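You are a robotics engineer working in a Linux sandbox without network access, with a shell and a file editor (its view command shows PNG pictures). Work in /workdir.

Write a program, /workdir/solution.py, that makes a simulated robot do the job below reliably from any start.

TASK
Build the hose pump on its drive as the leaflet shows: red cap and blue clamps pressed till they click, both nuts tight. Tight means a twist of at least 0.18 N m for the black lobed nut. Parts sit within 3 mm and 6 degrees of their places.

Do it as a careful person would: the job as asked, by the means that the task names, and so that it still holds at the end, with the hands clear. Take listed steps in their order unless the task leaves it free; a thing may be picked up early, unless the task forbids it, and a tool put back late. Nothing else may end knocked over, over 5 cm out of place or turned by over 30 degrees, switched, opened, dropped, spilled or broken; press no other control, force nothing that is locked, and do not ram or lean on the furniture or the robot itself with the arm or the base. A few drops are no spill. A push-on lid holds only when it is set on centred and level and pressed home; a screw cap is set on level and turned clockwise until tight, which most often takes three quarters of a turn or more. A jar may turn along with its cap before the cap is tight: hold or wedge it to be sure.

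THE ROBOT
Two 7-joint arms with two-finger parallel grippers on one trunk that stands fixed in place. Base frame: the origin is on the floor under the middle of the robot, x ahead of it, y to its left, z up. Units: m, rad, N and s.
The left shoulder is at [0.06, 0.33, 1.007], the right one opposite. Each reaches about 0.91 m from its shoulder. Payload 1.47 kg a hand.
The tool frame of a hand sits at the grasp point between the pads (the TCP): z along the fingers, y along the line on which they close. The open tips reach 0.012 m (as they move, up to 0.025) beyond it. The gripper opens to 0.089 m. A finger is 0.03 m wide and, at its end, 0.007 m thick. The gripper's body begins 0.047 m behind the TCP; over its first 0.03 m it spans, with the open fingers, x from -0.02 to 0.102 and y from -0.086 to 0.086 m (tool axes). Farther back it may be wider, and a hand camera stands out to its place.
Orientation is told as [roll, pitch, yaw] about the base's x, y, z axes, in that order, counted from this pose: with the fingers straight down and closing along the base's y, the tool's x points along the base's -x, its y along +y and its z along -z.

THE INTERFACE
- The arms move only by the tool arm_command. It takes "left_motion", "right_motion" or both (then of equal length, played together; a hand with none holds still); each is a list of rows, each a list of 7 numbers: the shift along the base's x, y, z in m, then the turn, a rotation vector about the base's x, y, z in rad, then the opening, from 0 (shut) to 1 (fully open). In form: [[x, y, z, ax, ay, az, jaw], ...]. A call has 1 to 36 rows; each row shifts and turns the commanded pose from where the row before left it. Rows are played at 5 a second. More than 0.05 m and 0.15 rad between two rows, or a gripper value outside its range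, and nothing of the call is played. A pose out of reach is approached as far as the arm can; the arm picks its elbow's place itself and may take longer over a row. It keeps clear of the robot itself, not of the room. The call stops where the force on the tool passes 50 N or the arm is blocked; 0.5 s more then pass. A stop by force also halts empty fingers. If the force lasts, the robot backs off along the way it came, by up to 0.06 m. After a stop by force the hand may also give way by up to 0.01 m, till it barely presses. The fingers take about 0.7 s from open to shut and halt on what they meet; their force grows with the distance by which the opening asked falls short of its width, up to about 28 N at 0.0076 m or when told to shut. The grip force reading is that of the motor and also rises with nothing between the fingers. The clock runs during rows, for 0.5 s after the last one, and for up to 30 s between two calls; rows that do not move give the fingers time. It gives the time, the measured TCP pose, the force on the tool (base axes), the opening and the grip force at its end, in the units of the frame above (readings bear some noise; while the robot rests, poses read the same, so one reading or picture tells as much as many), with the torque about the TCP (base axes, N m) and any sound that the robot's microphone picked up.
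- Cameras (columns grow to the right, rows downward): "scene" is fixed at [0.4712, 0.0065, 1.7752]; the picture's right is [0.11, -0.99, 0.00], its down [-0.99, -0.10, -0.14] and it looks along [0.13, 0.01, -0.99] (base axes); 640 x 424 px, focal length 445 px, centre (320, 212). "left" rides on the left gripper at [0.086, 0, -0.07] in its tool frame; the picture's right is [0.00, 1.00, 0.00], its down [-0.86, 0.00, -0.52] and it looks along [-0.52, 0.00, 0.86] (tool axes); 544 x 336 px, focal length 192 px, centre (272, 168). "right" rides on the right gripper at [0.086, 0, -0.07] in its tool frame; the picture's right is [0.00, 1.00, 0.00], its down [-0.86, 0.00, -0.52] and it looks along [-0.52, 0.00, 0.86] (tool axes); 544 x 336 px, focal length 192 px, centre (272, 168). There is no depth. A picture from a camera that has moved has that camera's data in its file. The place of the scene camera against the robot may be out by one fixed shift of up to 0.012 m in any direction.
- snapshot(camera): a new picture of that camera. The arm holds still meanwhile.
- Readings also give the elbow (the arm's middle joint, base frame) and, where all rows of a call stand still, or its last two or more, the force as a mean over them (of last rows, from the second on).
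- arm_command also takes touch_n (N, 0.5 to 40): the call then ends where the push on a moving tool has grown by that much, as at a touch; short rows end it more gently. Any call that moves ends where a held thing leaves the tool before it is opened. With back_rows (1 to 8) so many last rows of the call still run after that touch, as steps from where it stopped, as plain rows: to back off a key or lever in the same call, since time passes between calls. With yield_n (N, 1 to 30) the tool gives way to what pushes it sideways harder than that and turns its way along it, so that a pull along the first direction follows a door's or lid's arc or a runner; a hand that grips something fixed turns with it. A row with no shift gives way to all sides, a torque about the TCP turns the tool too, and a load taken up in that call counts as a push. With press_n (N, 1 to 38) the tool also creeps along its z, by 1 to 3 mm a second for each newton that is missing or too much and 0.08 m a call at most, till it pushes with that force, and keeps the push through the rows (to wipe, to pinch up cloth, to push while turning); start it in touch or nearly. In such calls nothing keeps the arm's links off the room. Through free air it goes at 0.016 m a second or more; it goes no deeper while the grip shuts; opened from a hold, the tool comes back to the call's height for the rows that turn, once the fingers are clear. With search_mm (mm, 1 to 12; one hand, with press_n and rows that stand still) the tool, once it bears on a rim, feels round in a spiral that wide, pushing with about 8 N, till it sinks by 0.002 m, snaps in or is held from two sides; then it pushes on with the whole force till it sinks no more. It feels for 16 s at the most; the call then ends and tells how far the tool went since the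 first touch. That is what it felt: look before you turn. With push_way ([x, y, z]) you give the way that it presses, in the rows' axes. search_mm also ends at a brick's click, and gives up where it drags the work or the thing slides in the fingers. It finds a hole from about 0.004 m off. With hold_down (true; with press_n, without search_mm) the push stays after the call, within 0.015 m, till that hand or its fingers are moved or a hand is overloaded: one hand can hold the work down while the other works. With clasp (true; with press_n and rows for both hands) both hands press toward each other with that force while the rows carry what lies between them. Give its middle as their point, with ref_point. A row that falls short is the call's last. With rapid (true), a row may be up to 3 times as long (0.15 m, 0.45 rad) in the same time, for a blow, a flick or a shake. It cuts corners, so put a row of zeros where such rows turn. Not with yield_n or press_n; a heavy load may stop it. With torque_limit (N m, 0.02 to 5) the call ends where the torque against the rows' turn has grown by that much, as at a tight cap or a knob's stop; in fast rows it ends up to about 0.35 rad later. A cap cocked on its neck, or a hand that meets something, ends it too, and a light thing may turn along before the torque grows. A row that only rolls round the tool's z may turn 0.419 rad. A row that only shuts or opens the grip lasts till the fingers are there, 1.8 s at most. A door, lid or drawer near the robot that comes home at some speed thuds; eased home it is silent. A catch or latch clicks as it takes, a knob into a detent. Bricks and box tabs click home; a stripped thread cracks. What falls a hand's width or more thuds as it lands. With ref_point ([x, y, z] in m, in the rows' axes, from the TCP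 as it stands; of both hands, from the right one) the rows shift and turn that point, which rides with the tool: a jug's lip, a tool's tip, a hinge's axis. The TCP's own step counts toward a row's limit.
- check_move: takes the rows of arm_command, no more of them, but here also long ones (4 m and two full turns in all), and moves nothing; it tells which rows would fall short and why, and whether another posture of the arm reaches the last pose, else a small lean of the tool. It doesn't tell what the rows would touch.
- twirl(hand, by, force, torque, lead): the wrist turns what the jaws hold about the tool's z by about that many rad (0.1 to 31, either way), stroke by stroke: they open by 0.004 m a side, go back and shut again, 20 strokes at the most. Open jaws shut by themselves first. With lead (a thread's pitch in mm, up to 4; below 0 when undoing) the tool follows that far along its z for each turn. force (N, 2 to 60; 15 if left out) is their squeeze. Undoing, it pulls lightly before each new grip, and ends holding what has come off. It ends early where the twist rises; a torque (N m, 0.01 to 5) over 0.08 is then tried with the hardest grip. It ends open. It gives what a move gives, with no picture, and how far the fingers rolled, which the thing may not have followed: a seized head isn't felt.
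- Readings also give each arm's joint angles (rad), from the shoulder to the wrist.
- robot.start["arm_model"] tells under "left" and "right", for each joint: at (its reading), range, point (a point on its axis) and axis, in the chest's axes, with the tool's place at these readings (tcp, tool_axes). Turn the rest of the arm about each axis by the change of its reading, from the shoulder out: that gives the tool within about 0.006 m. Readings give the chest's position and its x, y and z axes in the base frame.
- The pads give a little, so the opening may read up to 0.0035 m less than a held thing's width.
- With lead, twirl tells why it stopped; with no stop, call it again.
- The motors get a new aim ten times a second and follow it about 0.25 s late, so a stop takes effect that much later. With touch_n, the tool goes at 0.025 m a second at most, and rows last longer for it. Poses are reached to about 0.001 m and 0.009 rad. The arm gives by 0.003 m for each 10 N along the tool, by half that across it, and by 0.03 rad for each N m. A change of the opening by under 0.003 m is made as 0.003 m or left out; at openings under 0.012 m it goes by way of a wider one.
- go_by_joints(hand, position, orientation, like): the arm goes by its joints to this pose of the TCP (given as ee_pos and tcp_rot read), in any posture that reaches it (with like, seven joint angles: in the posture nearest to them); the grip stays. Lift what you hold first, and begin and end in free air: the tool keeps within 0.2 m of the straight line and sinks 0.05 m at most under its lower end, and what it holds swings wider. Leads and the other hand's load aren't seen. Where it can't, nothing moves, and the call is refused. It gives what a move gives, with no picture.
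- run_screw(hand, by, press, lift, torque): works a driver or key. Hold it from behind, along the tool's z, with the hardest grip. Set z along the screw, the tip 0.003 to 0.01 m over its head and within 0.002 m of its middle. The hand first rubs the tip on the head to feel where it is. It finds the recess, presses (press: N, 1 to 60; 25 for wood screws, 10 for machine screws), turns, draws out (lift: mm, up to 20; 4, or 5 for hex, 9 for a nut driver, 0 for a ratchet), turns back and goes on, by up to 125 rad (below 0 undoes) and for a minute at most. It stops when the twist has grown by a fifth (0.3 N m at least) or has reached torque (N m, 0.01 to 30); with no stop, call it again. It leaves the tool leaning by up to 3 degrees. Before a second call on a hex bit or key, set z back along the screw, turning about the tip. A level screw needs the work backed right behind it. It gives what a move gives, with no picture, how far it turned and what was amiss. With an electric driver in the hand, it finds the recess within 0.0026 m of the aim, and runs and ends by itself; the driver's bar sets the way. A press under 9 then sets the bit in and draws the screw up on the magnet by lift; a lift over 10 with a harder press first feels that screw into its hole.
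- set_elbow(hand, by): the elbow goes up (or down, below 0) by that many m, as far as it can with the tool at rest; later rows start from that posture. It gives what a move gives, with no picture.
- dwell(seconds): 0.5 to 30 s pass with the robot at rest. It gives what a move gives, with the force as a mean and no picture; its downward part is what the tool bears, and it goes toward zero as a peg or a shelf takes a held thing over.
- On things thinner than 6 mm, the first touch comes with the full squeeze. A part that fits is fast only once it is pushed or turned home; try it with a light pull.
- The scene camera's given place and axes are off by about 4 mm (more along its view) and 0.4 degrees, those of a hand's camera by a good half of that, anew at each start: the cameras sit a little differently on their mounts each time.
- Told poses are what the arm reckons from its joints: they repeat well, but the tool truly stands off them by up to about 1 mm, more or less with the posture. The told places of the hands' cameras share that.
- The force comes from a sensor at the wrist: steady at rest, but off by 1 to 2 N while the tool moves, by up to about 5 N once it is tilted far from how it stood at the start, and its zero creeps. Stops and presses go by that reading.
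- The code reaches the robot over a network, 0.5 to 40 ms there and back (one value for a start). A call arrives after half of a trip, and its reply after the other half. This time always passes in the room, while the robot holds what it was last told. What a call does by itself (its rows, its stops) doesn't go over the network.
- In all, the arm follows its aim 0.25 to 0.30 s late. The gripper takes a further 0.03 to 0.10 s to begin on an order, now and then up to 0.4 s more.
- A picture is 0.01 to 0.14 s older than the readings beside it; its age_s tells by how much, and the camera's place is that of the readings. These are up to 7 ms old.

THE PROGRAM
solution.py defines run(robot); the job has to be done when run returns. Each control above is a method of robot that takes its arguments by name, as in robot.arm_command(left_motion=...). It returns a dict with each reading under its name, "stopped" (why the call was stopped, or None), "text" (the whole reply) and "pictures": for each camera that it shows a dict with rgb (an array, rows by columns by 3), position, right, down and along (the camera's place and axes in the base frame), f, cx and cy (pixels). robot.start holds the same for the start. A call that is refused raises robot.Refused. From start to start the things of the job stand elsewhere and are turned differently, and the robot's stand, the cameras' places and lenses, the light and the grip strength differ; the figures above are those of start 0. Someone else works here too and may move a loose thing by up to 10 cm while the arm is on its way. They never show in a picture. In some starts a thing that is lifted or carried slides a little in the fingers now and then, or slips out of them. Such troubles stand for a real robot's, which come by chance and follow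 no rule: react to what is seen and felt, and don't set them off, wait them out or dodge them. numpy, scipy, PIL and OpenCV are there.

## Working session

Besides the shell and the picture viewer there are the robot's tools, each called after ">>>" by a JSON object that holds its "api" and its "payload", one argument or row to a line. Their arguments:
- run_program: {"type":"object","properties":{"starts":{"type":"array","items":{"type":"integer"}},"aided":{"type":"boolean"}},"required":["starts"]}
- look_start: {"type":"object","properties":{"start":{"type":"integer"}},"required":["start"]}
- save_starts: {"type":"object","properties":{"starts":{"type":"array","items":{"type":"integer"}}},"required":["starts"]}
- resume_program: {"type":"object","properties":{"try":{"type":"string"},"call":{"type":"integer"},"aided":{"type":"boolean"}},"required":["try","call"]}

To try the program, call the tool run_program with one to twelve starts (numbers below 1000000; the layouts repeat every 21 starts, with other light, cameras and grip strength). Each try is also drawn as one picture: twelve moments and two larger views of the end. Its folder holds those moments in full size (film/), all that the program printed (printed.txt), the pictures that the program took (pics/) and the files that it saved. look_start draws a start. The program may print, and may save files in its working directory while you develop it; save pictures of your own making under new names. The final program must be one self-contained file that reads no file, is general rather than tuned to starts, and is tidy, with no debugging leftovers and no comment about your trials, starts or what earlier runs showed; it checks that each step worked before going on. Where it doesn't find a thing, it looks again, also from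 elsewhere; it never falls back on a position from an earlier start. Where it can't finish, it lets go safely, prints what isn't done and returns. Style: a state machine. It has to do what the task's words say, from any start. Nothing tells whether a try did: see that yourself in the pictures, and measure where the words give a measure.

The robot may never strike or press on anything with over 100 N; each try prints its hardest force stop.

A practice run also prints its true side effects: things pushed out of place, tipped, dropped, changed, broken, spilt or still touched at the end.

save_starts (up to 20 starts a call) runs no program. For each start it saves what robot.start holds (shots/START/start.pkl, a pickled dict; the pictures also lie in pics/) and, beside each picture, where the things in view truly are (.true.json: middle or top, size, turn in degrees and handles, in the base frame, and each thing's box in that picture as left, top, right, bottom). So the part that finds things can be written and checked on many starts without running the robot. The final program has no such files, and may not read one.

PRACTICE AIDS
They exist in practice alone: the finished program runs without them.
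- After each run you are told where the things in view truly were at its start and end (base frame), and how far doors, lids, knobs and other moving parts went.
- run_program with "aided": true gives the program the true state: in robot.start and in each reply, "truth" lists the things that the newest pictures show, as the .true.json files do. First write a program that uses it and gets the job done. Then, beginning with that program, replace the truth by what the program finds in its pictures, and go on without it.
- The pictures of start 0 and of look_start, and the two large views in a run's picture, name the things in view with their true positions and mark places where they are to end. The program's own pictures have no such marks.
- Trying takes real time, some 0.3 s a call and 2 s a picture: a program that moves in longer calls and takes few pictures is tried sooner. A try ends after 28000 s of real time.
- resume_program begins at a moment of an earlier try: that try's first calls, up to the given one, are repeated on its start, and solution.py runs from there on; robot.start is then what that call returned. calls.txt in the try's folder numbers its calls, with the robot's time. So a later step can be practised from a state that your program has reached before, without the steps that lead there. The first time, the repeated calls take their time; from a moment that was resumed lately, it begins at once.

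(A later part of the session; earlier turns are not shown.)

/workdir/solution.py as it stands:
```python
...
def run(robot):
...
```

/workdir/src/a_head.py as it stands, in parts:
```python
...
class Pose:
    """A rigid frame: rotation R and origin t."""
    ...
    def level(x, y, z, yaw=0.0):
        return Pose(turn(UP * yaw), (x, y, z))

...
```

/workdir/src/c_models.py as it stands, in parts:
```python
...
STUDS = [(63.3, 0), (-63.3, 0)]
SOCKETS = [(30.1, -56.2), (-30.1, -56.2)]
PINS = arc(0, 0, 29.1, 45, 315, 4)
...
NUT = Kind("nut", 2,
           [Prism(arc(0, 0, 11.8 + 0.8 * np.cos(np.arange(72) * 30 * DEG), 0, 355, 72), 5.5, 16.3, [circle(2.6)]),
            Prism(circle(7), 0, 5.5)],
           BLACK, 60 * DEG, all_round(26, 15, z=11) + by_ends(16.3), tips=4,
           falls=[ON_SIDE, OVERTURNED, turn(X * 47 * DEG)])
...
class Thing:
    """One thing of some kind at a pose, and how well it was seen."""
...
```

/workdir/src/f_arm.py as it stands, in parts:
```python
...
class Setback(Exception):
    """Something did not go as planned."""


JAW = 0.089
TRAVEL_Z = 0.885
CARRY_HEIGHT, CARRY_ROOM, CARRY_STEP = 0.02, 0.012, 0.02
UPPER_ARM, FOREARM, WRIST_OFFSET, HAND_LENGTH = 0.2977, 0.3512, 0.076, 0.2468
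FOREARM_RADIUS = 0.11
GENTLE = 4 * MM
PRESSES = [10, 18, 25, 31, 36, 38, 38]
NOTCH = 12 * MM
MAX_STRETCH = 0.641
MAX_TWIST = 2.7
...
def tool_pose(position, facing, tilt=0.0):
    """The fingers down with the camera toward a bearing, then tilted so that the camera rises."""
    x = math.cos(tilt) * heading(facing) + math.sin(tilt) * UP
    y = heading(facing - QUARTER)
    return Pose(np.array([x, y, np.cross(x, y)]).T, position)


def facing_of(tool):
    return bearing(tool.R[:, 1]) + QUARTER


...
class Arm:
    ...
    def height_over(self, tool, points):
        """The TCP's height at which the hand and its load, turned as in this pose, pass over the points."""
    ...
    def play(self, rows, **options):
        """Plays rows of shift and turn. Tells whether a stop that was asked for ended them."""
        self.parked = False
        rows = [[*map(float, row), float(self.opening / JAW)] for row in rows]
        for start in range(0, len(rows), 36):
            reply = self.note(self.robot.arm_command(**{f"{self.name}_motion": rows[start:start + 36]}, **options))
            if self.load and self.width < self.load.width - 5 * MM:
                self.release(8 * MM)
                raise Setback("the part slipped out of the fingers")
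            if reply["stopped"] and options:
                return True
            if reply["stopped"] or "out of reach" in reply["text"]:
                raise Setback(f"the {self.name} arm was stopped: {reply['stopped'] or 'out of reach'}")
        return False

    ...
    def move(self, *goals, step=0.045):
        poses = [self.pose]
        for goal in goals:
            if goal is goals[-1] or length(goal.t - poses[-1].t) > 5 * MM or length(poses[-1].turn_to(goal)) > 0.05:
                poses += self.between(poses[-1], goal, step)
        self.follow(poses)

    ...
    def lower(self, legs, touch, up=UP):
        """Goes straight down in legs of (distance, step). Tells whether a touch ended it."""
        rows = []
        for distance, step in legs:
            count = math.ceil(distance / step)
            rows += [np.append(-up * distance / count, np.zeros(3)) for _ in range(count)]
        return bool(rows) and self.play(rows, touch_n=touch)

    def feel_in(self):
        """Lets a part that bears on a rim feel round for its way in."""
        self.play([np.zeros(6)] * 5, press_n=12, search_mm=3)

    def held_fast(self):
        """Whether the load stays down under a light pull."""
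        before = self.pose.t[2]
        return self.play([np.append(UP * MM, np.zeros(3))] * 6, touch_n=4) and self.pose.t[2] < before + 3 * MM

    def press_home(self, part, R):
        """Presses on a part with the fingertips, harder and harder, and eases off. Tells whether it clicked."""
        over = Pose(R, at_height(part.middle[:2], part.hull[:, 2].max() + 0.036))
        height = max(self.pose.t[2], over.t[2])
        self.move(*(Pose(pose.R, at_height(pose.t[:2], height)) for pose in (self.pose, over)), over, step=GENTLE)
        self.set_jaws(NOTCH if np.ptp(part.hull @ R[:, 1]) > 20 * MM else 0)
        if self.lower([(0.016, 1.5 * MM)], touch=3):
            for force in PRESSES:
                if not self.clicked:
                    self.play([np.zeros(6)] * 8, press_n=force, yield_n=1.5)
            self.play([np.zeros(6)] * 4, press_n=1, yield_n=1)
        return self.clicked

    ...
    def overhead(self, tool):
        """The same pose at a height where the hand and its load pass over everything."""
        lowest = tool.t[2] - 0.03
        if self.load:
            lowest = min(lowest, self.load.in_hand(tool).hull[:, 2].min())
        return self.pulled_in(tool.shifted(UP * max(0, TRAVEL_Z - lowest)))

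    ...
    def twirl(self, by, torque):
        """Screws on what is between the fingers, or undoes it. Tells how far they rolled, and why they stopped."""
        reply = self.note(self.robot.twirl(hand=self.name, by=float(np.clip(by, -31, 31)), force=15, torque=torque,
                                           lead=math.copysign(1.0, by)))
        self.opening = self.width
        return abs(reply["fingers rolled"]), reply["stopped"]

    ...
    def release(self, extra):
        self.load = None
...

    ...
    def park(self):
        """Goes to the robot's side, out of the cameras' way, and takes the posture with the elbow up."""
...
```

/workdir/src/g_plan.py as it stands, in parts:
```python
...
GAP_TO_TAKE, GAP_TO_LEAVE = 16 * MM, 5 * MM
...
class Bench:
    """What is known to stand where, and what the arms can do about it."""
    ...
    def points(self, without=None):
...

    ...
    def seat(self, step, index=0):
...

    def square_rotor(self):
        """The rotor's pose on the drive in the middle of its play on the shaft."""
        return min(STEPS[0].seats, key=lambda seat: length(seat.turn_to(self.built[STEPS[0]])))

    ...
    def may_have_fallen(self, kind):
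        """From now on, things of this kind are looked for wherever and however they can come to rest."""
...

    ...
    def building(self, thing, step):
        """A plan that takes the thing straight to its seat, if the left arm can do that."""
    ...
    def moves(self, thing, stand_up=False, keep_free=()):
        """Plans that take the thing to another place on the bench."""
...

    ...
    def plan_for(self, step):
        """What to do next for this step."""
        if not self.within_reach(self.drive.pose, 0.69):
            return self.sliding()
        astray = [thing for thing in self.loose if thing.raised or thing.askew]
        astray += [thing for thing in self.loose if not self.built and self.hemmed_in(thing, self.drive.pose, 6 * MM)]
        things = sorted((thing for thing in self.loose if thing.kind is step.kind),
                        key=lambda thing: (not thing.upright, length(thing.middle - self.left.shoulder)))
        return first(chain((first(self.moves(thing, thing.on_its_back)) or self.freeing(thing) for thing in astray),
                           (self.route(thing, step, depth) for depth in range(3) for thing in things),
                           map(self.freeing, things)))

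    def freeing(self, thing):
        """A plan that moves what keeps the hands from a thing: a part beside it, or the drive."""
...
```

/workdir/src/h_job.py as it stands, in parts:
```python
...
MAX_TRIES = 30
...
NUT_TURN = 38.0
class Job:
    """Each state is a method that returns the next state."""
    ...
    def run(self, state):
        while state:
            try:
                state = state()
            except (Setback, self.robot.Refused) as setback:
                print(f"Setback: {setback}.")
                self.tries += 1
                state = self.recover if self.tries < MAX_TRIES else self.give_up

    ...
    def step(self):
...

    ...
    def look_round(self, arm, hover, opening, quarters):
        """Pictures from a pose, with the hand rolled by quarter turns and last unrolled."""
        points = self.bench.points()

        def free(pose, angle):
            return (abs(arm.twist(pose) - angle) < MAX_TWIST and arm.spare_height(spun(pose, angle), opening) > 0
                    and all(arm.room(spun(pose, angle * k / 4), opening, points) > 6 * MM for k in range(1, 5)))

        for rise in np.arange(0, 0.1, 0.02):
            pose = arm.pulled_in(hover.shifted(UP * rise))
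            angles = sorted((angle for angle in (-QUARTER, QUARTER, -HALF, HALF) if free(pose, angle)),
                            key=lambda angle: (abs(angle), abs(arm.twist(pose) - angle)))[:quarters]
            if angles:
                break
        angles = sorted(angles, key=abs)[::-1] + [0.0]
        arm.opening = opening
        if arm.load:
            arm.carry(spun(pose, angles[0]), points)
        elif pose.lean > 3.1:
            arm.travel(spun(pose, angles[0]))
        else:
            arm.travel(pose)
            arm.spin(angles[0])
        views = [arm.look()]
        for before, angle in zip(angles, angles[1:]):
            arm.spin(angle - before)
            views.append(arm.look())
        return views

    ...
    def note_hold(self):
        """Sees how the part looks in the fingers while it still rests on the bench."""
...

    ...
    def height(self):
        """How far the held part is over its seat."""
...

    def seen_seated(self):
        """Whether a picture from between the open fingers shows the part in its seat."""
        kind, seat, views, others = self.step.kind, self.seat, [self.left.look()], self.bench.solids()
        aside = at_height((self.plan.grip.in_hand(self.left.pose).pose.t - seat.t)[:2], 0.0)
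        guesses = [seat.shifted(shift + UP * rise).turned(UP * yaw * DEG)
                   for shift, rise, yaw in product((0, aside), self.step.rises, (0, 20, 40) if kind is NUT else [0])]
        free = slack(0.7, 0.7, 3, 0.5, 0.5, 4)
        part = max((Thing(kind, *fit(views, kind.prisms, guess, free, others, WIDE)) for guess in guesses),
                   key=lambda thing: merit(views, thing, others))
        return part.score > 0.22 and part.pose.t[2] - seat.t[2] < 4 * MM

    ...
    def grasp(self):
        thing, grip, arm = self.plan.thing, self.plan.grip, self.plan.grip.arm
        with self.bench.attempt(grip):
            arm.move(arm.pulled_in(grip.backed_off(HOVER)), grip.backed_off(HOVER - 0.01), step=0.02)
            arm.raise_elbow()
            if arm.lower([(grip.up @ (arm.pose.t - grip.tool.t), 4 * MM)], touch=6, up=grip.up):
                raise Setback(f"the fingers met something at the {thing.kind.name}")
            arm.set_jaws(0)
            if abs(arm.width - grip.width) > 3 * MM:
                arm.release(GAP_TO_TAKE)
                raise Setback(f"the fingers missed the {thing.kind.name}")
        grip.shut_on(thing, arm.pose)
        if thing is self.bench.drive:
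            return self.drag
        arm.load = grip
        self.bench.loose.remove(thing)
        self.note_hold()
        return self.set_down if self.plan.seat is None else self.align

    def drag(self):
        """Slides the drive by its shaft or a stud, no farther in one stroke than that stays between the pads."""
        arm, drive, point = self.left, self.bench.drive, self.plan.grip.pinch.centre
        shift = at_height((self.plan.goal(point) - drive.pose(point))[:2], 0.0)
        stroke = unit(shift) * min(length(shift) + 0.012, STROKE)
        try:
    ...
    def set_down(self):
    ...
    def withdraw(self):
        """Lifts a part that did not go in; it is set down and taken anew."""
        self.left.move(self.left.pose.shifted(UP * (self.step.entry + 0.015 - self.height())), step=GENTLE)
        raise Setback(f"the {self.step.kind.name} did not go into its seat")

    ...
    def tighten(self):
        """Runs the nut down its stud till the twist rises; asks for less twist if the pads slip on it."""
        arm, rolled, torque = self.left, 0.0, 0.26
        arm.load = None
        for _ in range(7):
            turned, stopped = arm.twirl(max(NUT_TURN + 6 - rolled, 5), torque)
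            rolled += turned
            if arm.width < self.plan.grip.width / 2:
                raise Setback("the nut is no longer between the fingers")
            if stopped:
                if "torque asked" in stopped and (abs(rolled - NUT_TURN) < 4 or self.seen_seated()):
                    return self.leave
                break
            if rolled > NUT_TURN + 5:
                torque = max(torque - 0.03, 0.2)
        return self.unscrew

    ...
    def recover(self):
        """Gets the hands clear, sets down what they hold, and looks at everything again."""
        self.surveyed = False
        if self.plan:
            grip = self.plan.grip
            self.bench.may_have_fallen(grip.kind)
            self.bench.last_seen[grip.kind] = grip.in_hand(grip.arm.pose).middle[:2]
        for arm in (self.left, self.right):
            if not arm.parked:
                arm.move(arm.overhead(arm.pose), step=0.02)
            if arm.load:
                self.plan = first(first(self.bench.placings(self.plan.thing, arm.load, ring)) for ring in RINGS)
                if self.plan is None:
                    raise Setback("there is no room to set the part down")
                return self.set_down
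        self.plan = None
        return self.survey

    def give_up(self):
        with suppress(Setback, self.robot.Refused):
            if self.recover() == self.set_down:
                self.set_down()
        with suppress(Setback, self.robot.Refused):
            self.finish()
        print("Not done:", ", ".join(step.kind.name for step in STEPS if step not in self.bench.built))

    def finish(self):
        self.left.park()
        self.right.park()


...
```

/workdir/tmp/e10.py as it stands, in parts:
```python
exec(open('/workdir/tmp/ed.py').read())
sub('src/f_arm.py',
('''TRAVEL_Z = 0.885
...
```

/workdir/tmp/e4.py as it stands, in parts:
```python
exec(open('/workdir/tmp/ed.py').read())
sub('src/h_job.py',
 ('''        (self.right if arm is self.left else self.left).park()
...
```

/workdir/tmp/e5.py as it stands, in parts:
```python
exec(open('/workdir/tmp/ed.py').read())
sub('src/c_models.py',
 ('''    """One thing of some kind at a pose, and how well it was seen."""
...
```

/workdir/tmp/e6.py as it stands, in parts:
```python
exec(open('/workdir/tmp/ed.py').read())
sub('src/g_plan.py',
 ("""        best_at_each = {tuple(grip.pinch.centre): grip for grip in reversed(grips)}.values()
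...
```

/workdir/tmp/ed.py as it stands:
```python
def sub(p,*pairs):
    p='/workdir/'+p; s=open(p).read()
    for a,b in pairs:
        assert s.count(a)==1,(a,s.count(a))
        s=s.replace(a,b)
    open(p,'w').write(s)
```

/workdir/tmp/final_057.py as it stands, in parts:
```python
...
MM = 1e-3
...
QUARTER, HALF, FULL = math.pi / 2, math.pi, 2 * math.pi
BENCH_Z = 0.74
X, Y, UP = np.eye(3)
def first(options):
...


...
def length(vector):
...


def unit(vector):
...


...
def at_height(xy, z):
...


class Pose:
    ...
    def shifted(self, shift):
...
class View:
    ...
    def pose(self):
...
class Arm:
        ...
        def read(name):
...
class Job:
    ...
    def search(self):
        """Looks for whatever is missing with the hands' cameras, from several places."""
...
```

```bash
cd /workdir && cp tmp/final_057.py solution.py; python - <<'EOF'
import glob,re
import numpy as np
rows=[]
for f in sorted(glob.glob('/workdir/runs/*/log.txt')):
    L=open(f).read().split('\n'); prev=None
    for l in L:
        m=re.search(r'p=\[\s*([-\d.]+)\s+([-\d.]+)\s+([-\d.]+)\s*\]',l)
        if not m: continue
        z=float(m.group(3))
        if ' twirl ' in l and "'lead': 1.0" in l and prev:
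            r=re.search(r'fingers rolled: ([-\d.]+)',l)
            rows.append((z-prev+abs(float(r.group(1)))/6.283,f.split('/')[-2],prev,z,float(r.group(1)),l.split('|')[-1][:60]))
        prev=z
d=np.array([r[0] for r in rows]); print(len(d),np.percentile(d,[0,1,10,50,90,99,100]).round(1))
for r in sorted(rows)[-8:]: print(r)
EOF
```

```text
385 [-3.3 -1.9 -0.7  0.2  1.2  2.2  2.9]
(2.0167595097883404, '021_start111', 875.4, 874.5, 18.326, ' strokes: 7')
(2.044453286646529, '021_start109', 877.9, 877.0, 18.5, ' strokes: 7')
(2.0722266433232757, '034_start213', 873.0, 872.6, 15.533, ' strokes: 6')
(2.1749641890815576, '021_start103', 875.2, 876.3, 6.754, ' stopped: the twist at the wrist rose to the torque asked fo')
(2.177813146586003, '021_start100', 875.2, 874.6, 17.453, ' strokes: 7')
(2.4389463632022466, '022_start116', 874.0, 873.3, 19.722, ' strokes: 7')
(2.505666083081262, '034_start213', 874.7, 874.4, 17.628, ' strokes: 7')
(2.911252586344057, '053_start213', 875.0, 874.8, 19.548, ' strokes: 7')
```

```bash
cd /workdir && cat > solution.py <<'EOF'
def show(tag, r):
    print(tag, r["left_ee_pos"], r["left_tcp_rot"], "F", r["left_contact_force"], "w", r["left_width"], r.get("fingers rolled"), r.get("strokes"), (r.get("stopped") or "")[:50], r.get("heard"))
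def run(robot):
    r = robot.start; show("start", r); z0 = r["left_ee_pos"][2]
    for k in range(7):
        r = robot.arm_command(left_motion=[[0, 0, 0.001, 0, 0, 0, 0]] * 2 + [[0] * 7] * 2); show(f"up {2*k+2}", r)
        if abs(r["left_contact_force"][2]) > 35: break
    for k in range(k + 1):
        r = robot.arm_command(left_motion=[[0, 0, -0.001, 0, 0, 0, 0]] * 2 + [[0] * 7] * 2)
    show("down", r)
EOF
```

```text
(no output)
```

>>> {"api": "resume_program", "payload": {
  "try": "059_start282",
  "call": 440
}}

```text
start 282: the program ran to its end; ended at 839 s after 14 calls; force stops 0; side effects: wp nut0 is still touched; picture: runs/062_start282/film.png
truly, at the start (base frame, m): pump drive middle [0.672, 0.1, 0.796], turned 179.0 degrees; cream pump track middle [0.77, 0.325, 0.758], turned -68.0 degrees; black pump rotor middle [0.591, 0.26, 0.756], turned -153.0 degrees; orange roller middle [0.539, 0.056, 0.75], turned -117.0 degrees; orange roller middle [0.638, -0.08, 0.75], turned -74.0 degrees; orange roller middle [0.562, -0.165, 0.75], turned 41.0 degrees; orange roller middle [0.835, 0.202, 0.75], turned -131.0 degrees; silver rotor plate middle [0.647, 0.474, 0.749], turned 68.0 degrees; clear pump cover middle [0.742, -0.296, 0.754], turned -115.0 degrees; blue tube clamp middle [0.558, -0.219, 0.746], turned 73.0 degrees; black lobed nut middle [0.553, -0.105, 0.748], turned 167.0 degrees; blue tube clamp middle [0.66, 0.002, 0.746], turned 88.0 degrees; black lobed nut middle [0.636, -0.148, 0.748], turned -113.0 degrees; red rotor cap middle [0.742, -0.068, 0.747], turned -146.0 degrees
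truly, at the end (base frame, m): pump drive middle [0.643, 0.131, 0.797], turned 179.0 degrees; cream pump track middle [0.643, 0.119, 0.816], turned 179.0 degrees; clear pump cover middle [0.643, 0.12, 0.849], turned 179.0 degrees; blue tube clamp middle [0.674, 0.182, 0.815], turned 179.0 degrees; black lobed nut middle [0.58, 0.129, 0.855], turned 99.0 degrees; blue tube clamp middle [0.614, 0.184, 0.815], turned 178.0 degrees; black lobed nut middle [0.636, -0.148, 0.748], turned -113.0 degrees; pump leaflet middle [0.984, 0.093, 0.873], turned -95.0 degrees
start [0.5852, 0.1318, 0.8748] [-0.002, -0.009, 1.194] F [1.1, 1.1, 0.0] w 0.026 None None stopped in row 4 (left hand): the force on the too None
up 2 [0.5851, 0.1318, 0.8748] [-0.004, -0.009, 1.196] F [5.9, -0.7, -4.6] w 0.026 None None  None
up 4 [0.5851, 0.1319, 0.8748] [-0.004, -0.009, 1.196] F [7.5, -1.6, -8.2] w 0.026 None None  None
up 6 [0.585, 0.1319, 0.8748] [-0.004, -0.009, 1.196] F [8.8, -2.2, -11.5] w 0.026 None None  None
up 8 [0.5847, 0.1323, 0.8748] [0.0, -0.009, 1.198] F [7.7, -1.0, -14.0] w 0.026 None None  None
up 10 [0.5834, 0.1339, 0.8748] [0.007, -0.009, 1.197] F [5.5, 0.9, -15.3] w 0.026 None None  None
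up 12 [0.583, 0.1349, 0.8751] [0.01, -0.007, 1.197] F [5.3, 0.9, -18.3] w 0.026 None None  None
up 14 [0.582, 0.1354, 0.8764] [0.016, -0.005, 1.197] F [4.6, 0.9, -18.8] w 0.026 None None  None
down [0.5812, 0.1297, 0.8757] [0.002, -0.007, 1.194] F [-11.9, 4.9, -2.6] w 0.026 None None  None
```

```bash
cd /workdir && cp tmp/final_057.py solution.py; grep -h -A3 " withdraw" runs/*/log.txt | grep -c withdraw; grep -l " withdraw" runs/*/log.txt | tr '\n' ' '; grep -h "force on the tool passed" runs/0[3-5]*/log.txt | wc -l
```

```text
46
runs/021_start101/log.txt runs/021_start103/log.txt runs/021_start105/log.txt runs/021_start108/log.txt runs/027_start203/log.txt runs/034_start218/log.txt runs/034_start220/log.txt runs/041_start229/log.txt 0
```

```bash
cd /workdir && rm -rf old/src16 && cp -r src old/src16 && python - <<'EOF'
exec(open('tmp/ed.py').read())
sub('src/f_arm.py',
('''    """Something did not go as planned."""

''','''    """Something did not go as planned."""


class Collision(Setback):
    """An arm was stopped by something in its way."""

'''),
('''PRESSES = [10, 18, 25, 31, 36, 38, 38]
''','''PRESSES = [10, 18, 25, 31, 36, 38, 38]
MAX_PULL = 10
'''),
('''            if reply["stopped"] or "out of reach" in reply["text"]:
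                raise Setback(f"the {self.name} arm was stopped: {reply['stopped'] or 'out of reach'}")
''','''            if reply["stopped"]:
                raise Collision(f"the {self.name} arm was {reply['stopped']}")
            if "out of reach" in reply["text"]:
                raise Setback(f"a pose is out of the {self.name} arm's reach")
'''),
('''    def press_home(self, part, R):
''','''    def pull_free(self, point):
        """Draws the load toward a point. If it does not come at a pull too weak to tip the drive, lets go of it."""
        way = point - self.pose.t
        if self.lower([(min(length(way), 8 * MM), 1 * MM), (length(way) - 8 * MM, GENTLE)], MAX_PULL, -unit(way)):
            self.lower([(8 * MM, 1 * MM)], MAX_PULL)
            self.release(8 * MM)
            raise Setback("the part is stuck")

    def press_home(self, part, R):
'''),
('''by=float(np.clip(by, -31, 31)), force=15, torque=torque,
                                           lead=math.copysign(1.0, by)))''','''by=float(by), force=15, torque=torque,
                                           lead=math.copysign(THREAD_PITCH / MM, by)))'''),
)
sub('src/c_models.py',
('''SOCKETS = [''','''THREAD_PITCH = 1 * MM
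SOCKETS = ['''))
sub('src/g_plan.py',
('''        return first(chain((first(self.moves(thing, thing.on_its_back)) or self.freeing(thing) for thing in astray),
''','''        return first(chain((self.building(thing, step) for thing in things if self.on_its_stud(thing, step)),
                           (first(self.moves(thing, thing.on_its_back)) or self.freeing(thing) for thing in astray),
'''),
('''    def square_rotor(self):
''','''    def on_its_stud(self, thing, step):
        return thing.kind is NUT and thing.raised and length((thing.middle - self.seat(step).t)[:2]) < 4 * MM

    def square_rotor(self):
'''))
sub('src/h_job.py',
('''                self.tries += 1
                state = self.recover if''','''                self.tries += MAX_TRIES // 3 if isinstance(setback, Collision) else 1
                state = self.recover if'''),
('''        self.note_hold()
        return self.set_down if self.plan.seat is None else self.align
''','''        self.note_hold()
        if self.plan.seat is not None and self.bench.on_its_stud(thing, self.step) and arm.held_fast():
            return self.tighten
        if thing.raised or thing.askew:
            clear = max(arm.height_over(arm.pose, self.bench.points()), arm.pose.t[2])
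            arm.pull_free(at_height(arm.pose.t[:2], clear))
        return self.set_down if self.plan.seat is None else self.align
'''),
('''        self.left.move(self.left.pose.shifted(UP * (self.step.entry + 0.015 - self.height())), step=GENTLE)
''','''        self.left.pull_free(self.left.pose.t + UP * (self.step.entry + 0.015 - self.height()))
'''),
('''        arm.load = None
        for _ in range(7):
            turned, stopped = arm.twirl(max(NUT_TURN + 6 - rolled, 5), torque)
''','''        arm.load, caught = None, arm.pose.t
        for _ in range(9):
            turned, stopped = arm.twirl(np.clip(NUT_TURN + 6 - rolled, 5, 11), torque)
'''),
('''                raise Setback("the nut is no longer between the fingers")
''','''                raise Setback("the nut is no longer between the fingers")
            self.follow_nut(caught - UP * THREAD_PITCH * rolled / FULL)
'''),
('''    def seen_seated(self):
''','''    def follow_nut(self, point):
        """Brings the open fingers back round the nut if they have crept away, but no deeper than its seat."""
        arm = self.left
        point = at_height(point[:2], max(point[2], arm.pose.t[2] - self.height()))
        if length(point - arm.pose.t) > 2 * MM:
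            arm.move(tool_pose(point, facing_of(arm.pose)), step=2 * MM)

    def seen_seated(self):
'''),
('''            if not arm.parked:
                arm.move(arm.overhead(arm.pose), step=0.02)
''','''            if arm.load:
                arm.pull_free(arm.overhead(arm.pose).t)
            elif not arm.parked:
                arm.move(arm.overhead(arm.pose), step=0.02)
'''),
('''    def give_up(self):
        with suppress(Setback, self.robot.Refused):
            if self.recover() == self.set_down:
                self.set_down()
        with suppress(Setback, self.robot.Refused):
            self.finish()
''','''    def give_up(self):
        """Sets down what a hand holds, if need be on whatever is under it, and gets the hands clear."""
        with suppress(Setback, self.robot.Refused):
            if self.recover() == self.set_down:
                self.set_down()
        for arm in (self.left, self.right):
            with suppress(Setback, self.robot.Refused):
                if arm.load:
                    arm.lower([(arm.pose.t[2] - BENCH_Z, GENTLE)], touch=3)
                    arm.release(GAP_TO_TAKE)
                arm.park()
'''),
)
EOF
python tmp/build.py --final --out tmp/cand.py && diff tmp/final_057.py tmp/cand.py | grep -c '^[<>]'; cat tmp/tidy.py | head -20; grep -h "was stopped" runs/*/log.txt runs/*/printed.txt 2>/dev/null | cut -c1-110 | sed 's/[0-9]\+/N/g' | sort | uniq -c
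```

```text
2061 lines
66
import ast,re,collections
src=open('/workdir/solution.py').read(); T=ast.parse(src)
for i,l in enumerate(src.split('\n'),1):
    if len(l)>120: print('long',i,len(l),l.strip()[:70])
    if l!=l.rstrip(): print('trailing',i)
used=collections.Counter(n.id for n in ast.walk(T) if isinstance(n,ast.Name) and isinstance(n.ctx,ast.Load))
attr=collections.Counter(n.attr for n in ast.walk(T) if isinstance(n,ast.Attribute) and isinstance(n.ctx,ast.Load))
for n in ast.walk(T):
    if isinstance(n,(ast.FunctionDef,ast.ClassDef)) and not n.name.startswith('__') and not used[n.name] and not attr[n.name]: print('unused def',n.name)
    if isinstance(n,(ast.Import,ast.ImportFrom)):
        for a in n.names:
            if not used[a.asname or a.name]: print('unused import',a.name)
    if isinstance(n,ast.Attribute) and isinstance(n.ctx,ast.Store) and not attr[n.attr]: print('unused attr',n.attr)
    if isinstance(n,ast.FunctionDef):
        loads={m.id for m in ast.walk(n) if isinstance(m,ast.Name) and isinstance(m.ctx,ast.Load)}
        for m in ast.walk(n):
            if isinstance(m,ast.Name) and isinstance(m.ctx,ast.Store) and m.id not in loads and m.id!='_': print('unused local',n.name,m.id)
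        for a in n.args.args:
            if a.arg not in loads and a.arg!='self': print('unused arg',n.name,a.arg)
for n in T.body:
      1 Setback: let go roller AN. / Setback: the right arm was stopped: out of reach. / Setback: the right arm was s
      1 Setback: let go rotor BN. / Setback: the left arm was stopped: out of reach. / Setback: the part slipped out 
      1 Setback: the cover did not go into its seat. / Setback: the cover did not go into its seat. / Setback: the cov
      1 Setback: the fingers missed the roller. / Setback: the left arm was stopped: out of reach.
     13 Setback: the left arm was stopped: out of reach.
     18 Setback: the left arm was stopped: stopped in row N (left hand): the force on the tool passed its limit at N
     14 Setback: the left arm was stopped: stopped in row N (left hand): the force on the tool passed its limit at N 
      1 Setback: the left arm was stopped: stopped in row N (left hand): the held thing left the tool; the commanded p
      2 Setback: the right arm was stopped: out of reach.
      1 Setback: the right arm was stopped: stopped in row N (right hand): the held thing left the tool; the commanded
      1 the left arm was stopped: out of reach.
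```

```bash
cd /workdir && python - <<'EOF'
exec(open('tmp/ed.py').read())
sub('src/f_arm.py',
('''            if reply["stopped"]:
                raise Collision(f"the {self.name} arm was {reply['stopped']}")
''','''            if reply["stopped"]:
                trouble = Setback if "left the tool" in reply["stopped"] else Collision
                raise trouble(f"the {self.name} arm was {reply['stopped']}")
'''),
('''        way = point - self.pose.t
        if self.lower([(min(length(way), 8 * MM), 1 * MM), (length(way) - 8 * MM, GENTLE)], MAX_PULL, -unit(way)):
''','''        if self.ease_to(point, MAX_PULL):
'''),
('''    def feel_in(self):
''','''    def ease_to(self, point, touch):
        """Goes straight to a point, at first very slowly. Tells whether a touch ended it."""
        way = point - self.pose.t
        return self.lower([(min(length(way), 8 * MM), 1 * MM), (length(way) - 8 * MM, GENTLE)], touch, -unit(way))

    def feel_in(self):
'''))
sub('src/h_job.py',
('''            arm.move(tool_pose(point, facing_of(arm.pose)), step=2 * MM)
''','''            arm.ease_to(point, touch=6)
'''))
EOF
python - <<'EOF'
exec(open('/workdir/tmp/rec.py').read())
open('/workdir/tmp/x11.py','w').write('''
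_init=Job.__init__
def init(self,robot):
    robot.start=dict(robot.start); robot.start.setdefault('arm_model',{'left':{'point':[[.06,.33,0]]},'right':{'point':[[.06,-.33,0]]}})
    _init(self,robot); b=self.bench
    for s in STEPS[:11]: b.built[s]=s.seats[0]
    b.may_have_fallen(NUT); self.left.opening=self.left.width
Job.__init__=init
''')
EOF
python tmp/build.py --extra tmp/x11.py
```

```text
2167 lines
```

>>> {"api": "resume_program", "payload": {
  "try": "059_start282",
  "call": 442
}}

```text
start 282: the program ran to its end; ended at 1488 s after 132 calls; force stops 0; side effects: none; picture: runs/063_start282/film.png
truly, at the start (base frame, m): pump drive middle [0.672, 0.1, 0.796], turned 179.0 degrees; cream pump track middle [0.77, 0.325, 0.758], turned -68.0 degrees; black pump rotor middle [0.591, 0.26, 0.756], turned -153.0 degrees; orange roller middle [0.539, 0.056, 0.75], turned -117.0 degrees; orange roller middle [0.638, -0.08, 0.75], turned -74.0 degrees; orange roller middle [0.562, -0.165, 0.75], turned 41.0 degrees; orange roller middle [0.835, 0.202, 0.75], turned -131.0 degrees; silver rotor plate middle [0.647, 0.474, 0.749], turned 68.0 degrees; clear pump cover middle [0.742, -0.296, 0.754], turned -115.0 degrees; blue tube clamp middle [0.558, -0.219, 0.746], turned 73.0 degrees; black lobed nut middle [0.553, -0.105, 0.748], turned 167.0 degrees; blue tube clamp middle [0.66, 0.002, 0.746], turned 88.0 degrees; black lobed nut middle [0.636, -0.148, 0.748], turned -113.0 degrees; red rotor cap middle [0.742, -0.068, 0.747], turned -146.0 degrees
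truly, at the end (base frame, m): pump drive middle [0.624, 0.103, 0.796], turned 154.0 degrees; cream pump track middle [0.618, 0.093, 0.816], turned 154.0 degrees; black pump rotor middle [0.622, 0.099, 0.816], turned 66.0 degrees; clear pump cover middle [0.619, 0.093, 0.848], turned 155.0 degrees; blue tube clamp middle [0.673, 0.137, 0.815], turned 155.0 degrees; black lobed nut middle [0.565, 0.127, 0.848], turned 75.0 degrees; blue tube clamp middle [0.619, 0.163, 0.815], turned 154.0 degrees; black lobed nut middle [0.679, 0.072, 0.848], turned -31.0 degrees

calls 132 sim 1487.7 real 879
```

```bash
cd /workdir && cp tmp/final_057.py solution.py; cut -c1-290 runs/063_start282/log.txt | sed "s/{'hand': 'left', //; s/'force': 15, //"
```

```text
#0 call 0 t=0 survey 
   [2] 935s l go_by_joints  p=[ 196.4  705.9 1006.7] F=[ 0.3  1.1 -0.1] Tz=0.01 w=0.0 
#1 call 3 t=935 measure_drive 
#2 call 9 t=950 retrace 
#3 call 9 t=950 take_stock 
#4 call 9 t=950 search 
#6 call 9 t=950 approach nut (583.9 133.1 843.3 y-155.2) left tilt 0 twist -60 -> seat
#7 call 13 t=982 grasp 
   [15] 988s l 10 {'touch_n': 6} p=[584.8 130.9 872.2] F=[ 0.2  1.  -0.1] Tz=0.01 w=30.4 
   [18] 991s l 6 {'touch_n': 4} p=[584.8 131.  872. ] F=[-0.1  1.6 -0.1] Tz=0.03 w=25.1 TOUCH 4
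#8 call 18 t=991 tighten 
   [19] 1030s l twirl 'by': 11.0, 'torque': 0.26, 'lead': 1.0} p=[584.5 130.9 876.7] F=[ 0.   1.3 -0.3] Tz=0.02 w=38.4 fingers rolled: 10.996 | strokes: 5
   [20] 1032s l 7 {'touch_n': 6} p=[584.4 130.7 869.8] F=[ 0.2  1.2 -0.1] Tz=0.01 w=38.4 
   [21] 1055s l twirl 'by': 11.0, 'torque': 0.26, 'lead': 1.0} p=[585.  130.2 871.1] F=[ 0.1  1.3 -0.3] Tz=0.02 w=38.4 fingers rolled: 2.164 | strokes: 3 | stopped: the twist at the wrist rose to the torque asked for
#9 call 22 t=1055 leave 
#11 call 23 t=1060 approach drive (647.9 129.7 740.0 y178.0) left tilt 0 twist 15 -> (629.0 119.4 740.0 y169.2)
#12 call 27 t=1066 grasp 
   [29] 1070s l 11 {'touch_n': 6} p=[710.6 127.9 867.8] F=[0.  1.  0.1] Tz=0.02 w=21.7 
#13 call 30 t=1071 drag 
#14 call 33 t=1077 measure_drive 
#16 call 37 t=1082 approach nut (723.8 213.5 751.4 y-3.1) left tilt 0 twist 98 -> (723.7 242.7 751.4 y-150.0)
#18 call 41 t=1088 survey 
   [43] 1097s l go_by_joints  p=[ 196.4  705.7 1006.6] F=[ 0.   1.5 -0.2] Tz=0.01 w=41.8 
#19 call 44 t=1097 measure_drive 
#20 call 50 t=1111 retrace 
#21 call 50 t=1111 take_stock 
#22 call 50 t=1111 search 
#24 call 50 t=1111 approach drive (627.7 114.1 740.0 y164.7) left tilt 0 twist 5 -> (621.1 103.5 740.0 y155.7)
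#25 call 54 t=1147 grasp 
   [56] 1151s l 11 {'touch_n': 6} p=[689.5  98.6 868.7] F=[ 0.1  1.2 -0.2] Tz=0.02 w=21.7 
#26 call 57 t=1152 drag 
#27 call 60 t=1158 measure_drive 
#29 call 64 t=1164 approach nut (716.2 180.7 751.4 y-18.5) left tilt 0 twist 85 -> (666.9 255.6 751.4 y-120.0)
#31 call 68 t=1169 survey 
   [70] 1178s l go_by_joints  p=[ 196.7  706.1 1006.8] F=[ 0.3  1.3 -0.2] Tz=0.01 w=41.8 
#32 call 71 t=1178 measure_drive 
#33 call 77 t=1192 retrace 
#34 call 77 t=1192 take_stock 
#35 call 77 t=1192 search 
#37 call 77 t=1192 approach nut (631.0 -148.3 751.4 y124.1) right tilt 0 twist 16 -> (586.3 -82.7 751.4 y30.0)
   [79] 1228s l go_by_joints  p=[ 196.9  706.2 1007.4] F=[-0.2  1.3 -0.5] Tz=0.02 w=88.3 
#39 call 85 t=1240 approach nut (636.1 -147.9 740.0 y66.6) right tilt 0 twist 4 -> (580.1 -99.6 740.0 y75.0)
#40 call 89 t=1251 grasp 
   [91] 1256s r 10 {'touch_n': 6} p=[ 635.6 -147.6  769. ] F=[0.1 0.4 0.1] Tz=-0.01 w=41.8 
#41 call 93 t=1258 set_down 
   [97] 1266s r 15 {'touch_n': 3} p=[580.4 -99.4 769. ] F=[0.  0.8 0.4] Tz=-0.01 w=25.1 TOUCH 15
#43 call 99 t=1268 approach nut (580.3 -99.5 740.0 y75.0) left tilt 0 twist -5 -> seat
#44 call 104 t=1283 grasp 
   [106] 1288s l 11 {'touch_n': 6} p=[580.7 -97.  769. ] F=[ 0.1  1.4 -0.2] Tz=0.02 w=41.8 
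#45 call 108 t=1290 align 
   [114] 1299s l 4 {'touch_n': 6} p=[677.3  73.8 884. ] F=[ 0.1  1.4 -0.5] Tz=0.02 w=26.0 
#46 call 119 t=1303 insert 
   [120] 1306s l 16 {'touch_n': 5} p=[677.9  74.4 874.3] F=[ 0.2  1.1 -0.1] Tz=0.02 w=26.0 TOUCH 10
#47 call 120 t=1306 start_nut 
   [122] 1309s l 6 {'touch_n': 4} p=[677.7  74.7 874.4] F=[ 0.4  1.2 -0.3] Tz=0.00 w=26.0 TOUCH 5
#48 call 122 t=1309 tighten 
   [123] 1349s l twirl 'by': 11.0, 'torque': 0.26, 'lead': 1.0} p=[678.4  76.4 877.7] F=[ 0.   1.3 -0.4] Tz=0.00 w=38.7 fingers rolled: 10.996 | strokes: 5
   [124] 1350s l 6 {'touch_n': 6} p=[678.2  75.1 872.6] F=[-0.1  1.4 -0.2] Tz=0.01 w=38.7 
   [125] 1400s l twirl 'by': 11.0, 'torque': 0.26, 'lead': 1.0} p=[678.6  76.  873.1] F=[ 0.2  1.  -0.4] Tz=0.01 w=38.7 fingers rolled: 10.996 | strokes: 5
   [126] 1401s l 3 {'touch_n': 6} p=[677.1  74.6 871.2] F=[ 0.2  1.5 -0.3] Tz=0.01 w=38.7 
   [127] 1442s l twirl 'by': 11.0, 'torque': 0.26, 'lead': 1.0} p=[677.6  76.2 871.5] F=[ 0.3  1.  -0.5] Tz=0.02 w=38.7 fingers rolled: 10.996 | strokes: 5
   [128] 1443s l 3 {'touch_n': 6} p=[677.7  74.8 868.6] F=[ 0.2  1.2 -0.4] Tz=0.02 w=38.7 
   [129] 1476s l twirl 'by': 11.0, 'torque': 0.26, 'lead': 1.0} p=[678.1  76.1 869.4] F=[ 0.3  1.  -0.4] Tz=0.02 w=39.1 fingers rolled: 4.416 | strokes: 4 | stopped: the twist at the wrist rose to the torque asked for
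#49 call 129 t=1476 leave 
#51 call 130 t=1480 finish 
   [132] 1488s l go_by_joints  p=[ 196.5  705.9 1007.1] F=[ 0.1  1.2 -0.1] Tz=0.02 w=39.7 
```

```bash
cd /workdir && cp tmp/x11.py tmp/x12.py && cat >> tmp/x12.py <<'EOF'
_init2=Job.__init__
def init2(self,robot):
    _init2(self,robot); self.bench.loose.append(Thing(NUT,Pose.level(.636,-.148,BENCH_Z)))
Job.__init__=init2
EOF
cp tmp/x12.py tmp/x13.py && cat >> tmp/x12.py <<'EOF'
Bench.on_its_stud=lambda s,t,st:False
MAX_TRIES=4
EOF
cat >> tmp/x13.py <<'EOF'
_t=Job.tighten; SEEN_T=[]
def t(self):
    SEEN_T.append(1)
    if len(SEEN_T)==1:
        self.left.load=None
        return self.unscrew
    nxt=_t(self)
    if nxt==self.leave and len(SEEN_T)==2:
        print('again on the tight nut'); return _t(self)
    return nxt
Job.tighten=t
EOF
python tmp/build.py --extra tmp/x12.py
```

```text
2173 lines
```

>>> {"api": "resume_program", "payload": {
  "try": "059_start282",
  "call": 442
}}

```text
start 282: the program ran to its end; ended at 1074 s after 43 calls; force stops 0; side effects: none; picture: runs/064_start282/film.png
truly, at the start (base frame, m): pump drive middle [0.672, 0.1, 0.796], turned 179.0 degrees; cream pump track middle [0.77, 0.325, 0.758], turned -68.0 degrees; black pump rotor middle [0.591, 0.26, 0.756], turned -153.0 degrees; orange roller middle [0.539, 0.056, 0.75], turned -117.0 degrees; orange roller middle [0.638, -0.08, 0.75], turned -74.0 degrees; orange roller middle [0.562, -0.165, 0.75], turned 41.0 degrees; orange roller middle [0.835, 0.202, 0.75], turned -131.0 degrees; silver rotor plate middle [0.647, 0.474, 0.749], turned 68.0 degrees; clear pump cover middle [0.742, -0.296, 0.754], turned -115.0 degrees; blue tube clamp middle [0.558, -0.219, 0.746], turned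 73.0 degrees; black lobed nut middle [0.553, -0.105, 0.748], turned 167.0 degrees; blue tube clamp middle [0.66, 0.002, 0.746], turned 88.0 degrees; black lobed nut middle [0.636, -0.148, 0.748], turned -113.0 degrees; red rotor cap middle [0.742, -0.068, 0.747], turned -146.0 degrees
truly, at the end (base frame, m): pump drive middle [0.647, 0.133, 0.796], turned 178.0 degrees; cream pump track middle [0.647, 0.121, 0.816], turned 178.0 degrees; clear pump cover middle [0.647, 0.121, 0.848], turned 179.0 degrees; blue tube clamp middle [0.679, 0.183, 0.815], turned 178.0 degrees; black lobed nut middle [0.584, 0.131, 0.851], turned 149.0 degrees; blue tube clamp middle [0.619, 0.186, 0.815], turned 178.0 degrees; black lobed nut middle [0.636, -0.148, 0.748], turned -113.0 degrees
the part is stuck. / the part is stuck. /  nut, nut
calls 43 sim 1074.3 real 185
```

```bash
cd /workdir && cut -c1-200 runs/064_start282/log.txt | grep -v "retrace\|take_stock\| search\|go_by"; python tmp/build.py --extra tmp/x13.py --stop "len(job.bench.built)==12 and name=='approach'"
```

```text
#0 call 0 t=0 survey 
#1 call 3 t=935 measure_drive 
#6 call 9 t=951 approach nut (584.0 133.0 843.2 y-155.2) left tilt 0 twist -60 -> (539.7 -10.3 740.0 y-135.0)
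#7 call 13 t=985 grasp 
   [15] 991s l 11 {'touch_n': 6} p=[584.4 131.5 872.4] F=[ 0.1  0.9 -0.2] Tz=0.01 w=30.4 
   [18] 994s l 11 {'touch_n': 10} p=[584.6 131.6 872.6] F=[-0.2  1.3 -0.8] Tz=0.02 w=25.1 TOUCH 6
   [19] 996s l 8 {'touch_n': 10} p=[584.6 131.6 872.6] F=[ 0.1  1.3 -0.3] Tz=0.02 w=25.1 TOUCH 7
Setback: the part is stuck.
#8 call 20 t=997 recover 
#9 call 21 t=999 survey 
#10 call 23 t=1005 measure_drive 
#15 call 29 t=1019 approach nut (584.0 132.7 842.7 y-154.2) left tilt 0 twist -59 -> (539.7 -10.3 740.0 y-135.0)
#16 call 33 t=1054 grasp 
   [35] 1060s l 10 {'touch_n': 6} p=[584.2 130.9 872.1] F=[ 0.   1.3 -0.2] Tz=0.01 w=30.4 
   [38] 1063s l 11 {'touch_n': 10} p=[584.5 131.1 872. ] F=[-0.2  1.3 -0.1] Tz=0.02 w=25.1 TOUCH 7
   [39] 1065s l 8 {'touch_n': 10} p=[584.5 131.1 872. ] F=[0.  1.3 0. ] Tz=0.01 w=25.1 TOUCH 8
Setback: the part is stuck.
#17 call 40 t=1066 give_up 
#18 call 40 t=1066 recover 
Not done: nut, nut
2182 lines
```

>>> {"api": "resume_program", "payload": {
  "try": "059_start282",
  "call": 442
}}

```text
start 282: the program ran to its end; ended at 1371 s after 70 calls; force stops 0; side effects: none; picture: runs/065_start282/film.png
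truly, at the start (base frame, m): pump drive middle [0.672, 0.1, 0.796], turned 179.0 degrees; cream pump track middle [0.77, 0.325, 0.758], turned -68.0 degrees; black pump rotor middle [0.591, 0.26, 0.756], turned -153.0 degrees; orange roller middle [0.539, 0.056, 0.75], turned -117.0 degrees; orange roller middle [0.638, -0.08, 0.75], turned -74.0 degrees; orange roller middle [0.562, -0.165, 0.75], turned 41.0 degrees; orange roller middle [0.835, 0.202, 0.75], turned -131.0 degrees; silver rotor plate middle [0.647, 0.474, 0.749], turned 68.0 degrees; clear pump cover middle [0.742, -0.296, 0.754], turned -115.0 degrees; blue tube clamp middle [0.558, -0.219, 0.746], turned 73.0 degrees; black lobed nut middle [0.553, -0.105, 0.748], turned 167.0 degrees; blue tube clamp middle [0.66, 0.002, 0.746], turned 88.0 degrees; black lobed nut middle [0.636, -0.148, 0.748], turned -113.0 degrees; red rotor cap middle [0.742, -0.068, 0.747], turned -146.0 degrees
truly, at the end (base frame, m): pump drive middle [0.647, 0.133, 0.796], turned 178.0 degrees; cream pump track middle [0.647, 0.121, 0.816], turned 178.0 degrees; clear pump cover middle [0.647, 0.121, 0.848], turned 179.0 degrees; blue tube clamp middle [0.679, 0.183, 0.815], turned 178.0 degrees; black lobed nut middle [0.584, 0.131, 0.848], turned -60.0 degrees; blue tube clamp middle [0.619, 0.185, 0.815], turned 178.0 degrees; black lobed nut middle [0.636, -0.148, 0.748], turned -113.0 degrees; pump leaflet middle [0.984, 0.093, 0.873], turned -95.0 degrees
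the nut did not go into its seat.
calls 70 sim 1371.4 real 802
```

```bash
cd /workdir && cp tmp/final_057.py solution.py; cut -c1-290 runs/065_start282/log.txt | sed "s/{'hand': 'left', //; s/'force': 15, //" | grep -v "retrace\|take_stock\| search\|go_by"
```

```text
#0 call 0 t=0 survey 
#1 call 3 t=935 measure_drive 
#6 call 9 t=951 approach nut (583.8 132.8 843.6 y28.9) left tilt 0 twist -71 -> seat
#7 call 13 t=984 grasp 
   [15] 990s l 10 {'touch_n': 6} p=[584.5 131.2 872.9] F=[ 0.   1.1 -0.3] Tz=0.01 w=30.4 
   [18] 992s l 6 {'touch_n': 4} p=[584.4 131.2 872.9] F=[-0.5  1.1 -0.2] Tz=0.01 w=26.0 TOUCH 4
#8 call 18 t=992 unscrew 
   [19] 1062s l twirl 'by': -31.0, 'torque': 0.4, 'lead': -1.0} p=[584.1 131.3 874.3] F=[-0.1  1.1 -0.5] Tz=0.03 w=38.7 fingers rolled: -16.581 | strokes: 6
   [20] 1109s l twirl 'by': -31.0, 'torque': 0.4, 'lead': -1.0} p=[583.8 131.2 880.8] F=[ 0.   1.2 -0.4] Tz=0.01 w=26.0 fingers rolled: -9.425 | strokes: 4 | stopped: it has come off its thread and is still held
#9 call 21 t=1110 withdraw 
   [22] 1112s l 10 {'touch_n': 10} p=[584.1 131.  893.7] F=[ 0.   1.3 -0.5] Tz=0.02 w=26.0 
Setback: the nut did not go into its seat.
#10 call 22 t=1112 recover 
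   [23] 1115s l 12 {'touch_n': 10} p=[584.  131.2 915. ] F=[-0.1  1.3 -0.4] Tz=0.01 w=26.0 
#11 call 23 t=1115 set_down 
   [27] 1128s l 16 {'touch_n': 3} p=[540.5 -10.6 769.8] F=[-0.1  1.4  0.1] Tz=0.01 w=26.0 TOUCH 14
#13 call 29 t=1131 survey 
#14 call 32 t=1139 measure_drive 
#19 call 36 t=1150 approach nut (543.4 -10.5 740.0 y60.4) left tilt 0 twist -9 -> seat
#20 call 40 t=1159 grasp 
   [42] 1165s l 10 {'touch_n': 6} p=[540.8 -11.5 768.5] F=[ 0.2  1.3 -0.3] Tz=0.02 w=41.8 
#21 call 44 t=1166 align 
   [50] 1175s l 4 {'touch_n': 6} p=[586.6 131.4 884.2] F=[ 0.   1.5 -0.2] Tz=0.02 w=24.8 
#22 call 55 t=1179 insert 
   [56] 1182s l 15 {'touch_n': 5} p=[586.5 132.8 875.3] F=[ 0.1  1.6 -0.1] Tz=0.02 w=24.8 TOUCH 8
#23 call 56 t=1182 start_nut 
   [58] 1184s l 6 {'touch_n': 4} p=[587.  133.2 875.5] F=[0.3 2.4 0. ] Tz=0.04 w=24.8 TOUCH 4
#24 call 58 t=1184 tighten 
   [59] 1224s l twirl 'by': 11.0, 'torque': 0.26, 'lead': 1.0} p=[585.6 131.1 880.5] F=[ 0.2  1.1 -0.3] Tz=0.01 w=37.2 fingers rolled: 10.996 | strokes: 5
   [60] 1226s l 8 {'touch_n': 6} p=[587.2 132.4 874.5] F=[ 0.   1.5 -0.1] Tz=0.02 w=37.2 
   [61] 1274s l twirl 'by': 11.0, 'torque': 0.26, 'lead': 1.0} p=[584.  131.  878.9] F=[ 0.5  1.3 -0.3] Tz=0.02 w=38.4 fingers rolled: 10.996 | strokes: 5
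   [62] 1276s l 8 {'touch_n': 6} p=[587.  133.5 871.9] F=[ 0.   1.4 -0.4] Tz=0.03 w=38.4 
   [63] 1316s l twirl 'by': 11.0, 'torque': 0.26, 'lead': 1.0} p=[584.1 130.3 874.5] F=[ 0.1  1.3 -0.4] Tz=0.02 w=38.4 fingers rolled: 10.996 | strokes: 5
   [64] 1318s l 6 {'touch_n': 6} p=[587.  133.7 870.2] F=[ 0.2  1.3 -0.4] Tz=0.02 w=38.4 
   [65] 1352s l twirl 'by': 11.0, 'torque': 0.26, 'lead': 1.0} p=[584.2 130.7 871.7] F=[ 0.1  1.3 -0.3] Tz=0.01 w=38.4 fingers rolled: 4.224 | strokes: 4 | stopped: the twist at the wrist rose to the torque asked for
   [66] 1354s l 5 {'touch_n': 6} p=[586.4 133.2 869.6] F=[ 0.1  1.6 -0.1] Tz=0.02 w=38.4 
again on the tight nut
#25 call 66 t=1354 tighten 
   [67] 1365s l twirl 'by': 11.0, 'torque': 0.26, 'lead': 1.0} p=[584.5 130.8 869.4] F=[ 0.   1.4 -0.2] Tz=0.01 w=38.4 fingers rolled: 0.017 | strokes: 2 | stopped: the twist at the wrist rose to the torque asked for
   [68] 1367s l 4 {'touch_n': 6} p=[586.7 133.4 869.4] F=[0.1 1.3 0. ] Tz=0.01 w=38.4 
#26 call 69 t=1367 leave 
#28 call 70 t=1371 approach nut (640.2 -148.8 740.0 y5.4) right tilt 0 twist 3 -> (590.4 -89.9 740.0 y15.0)
```

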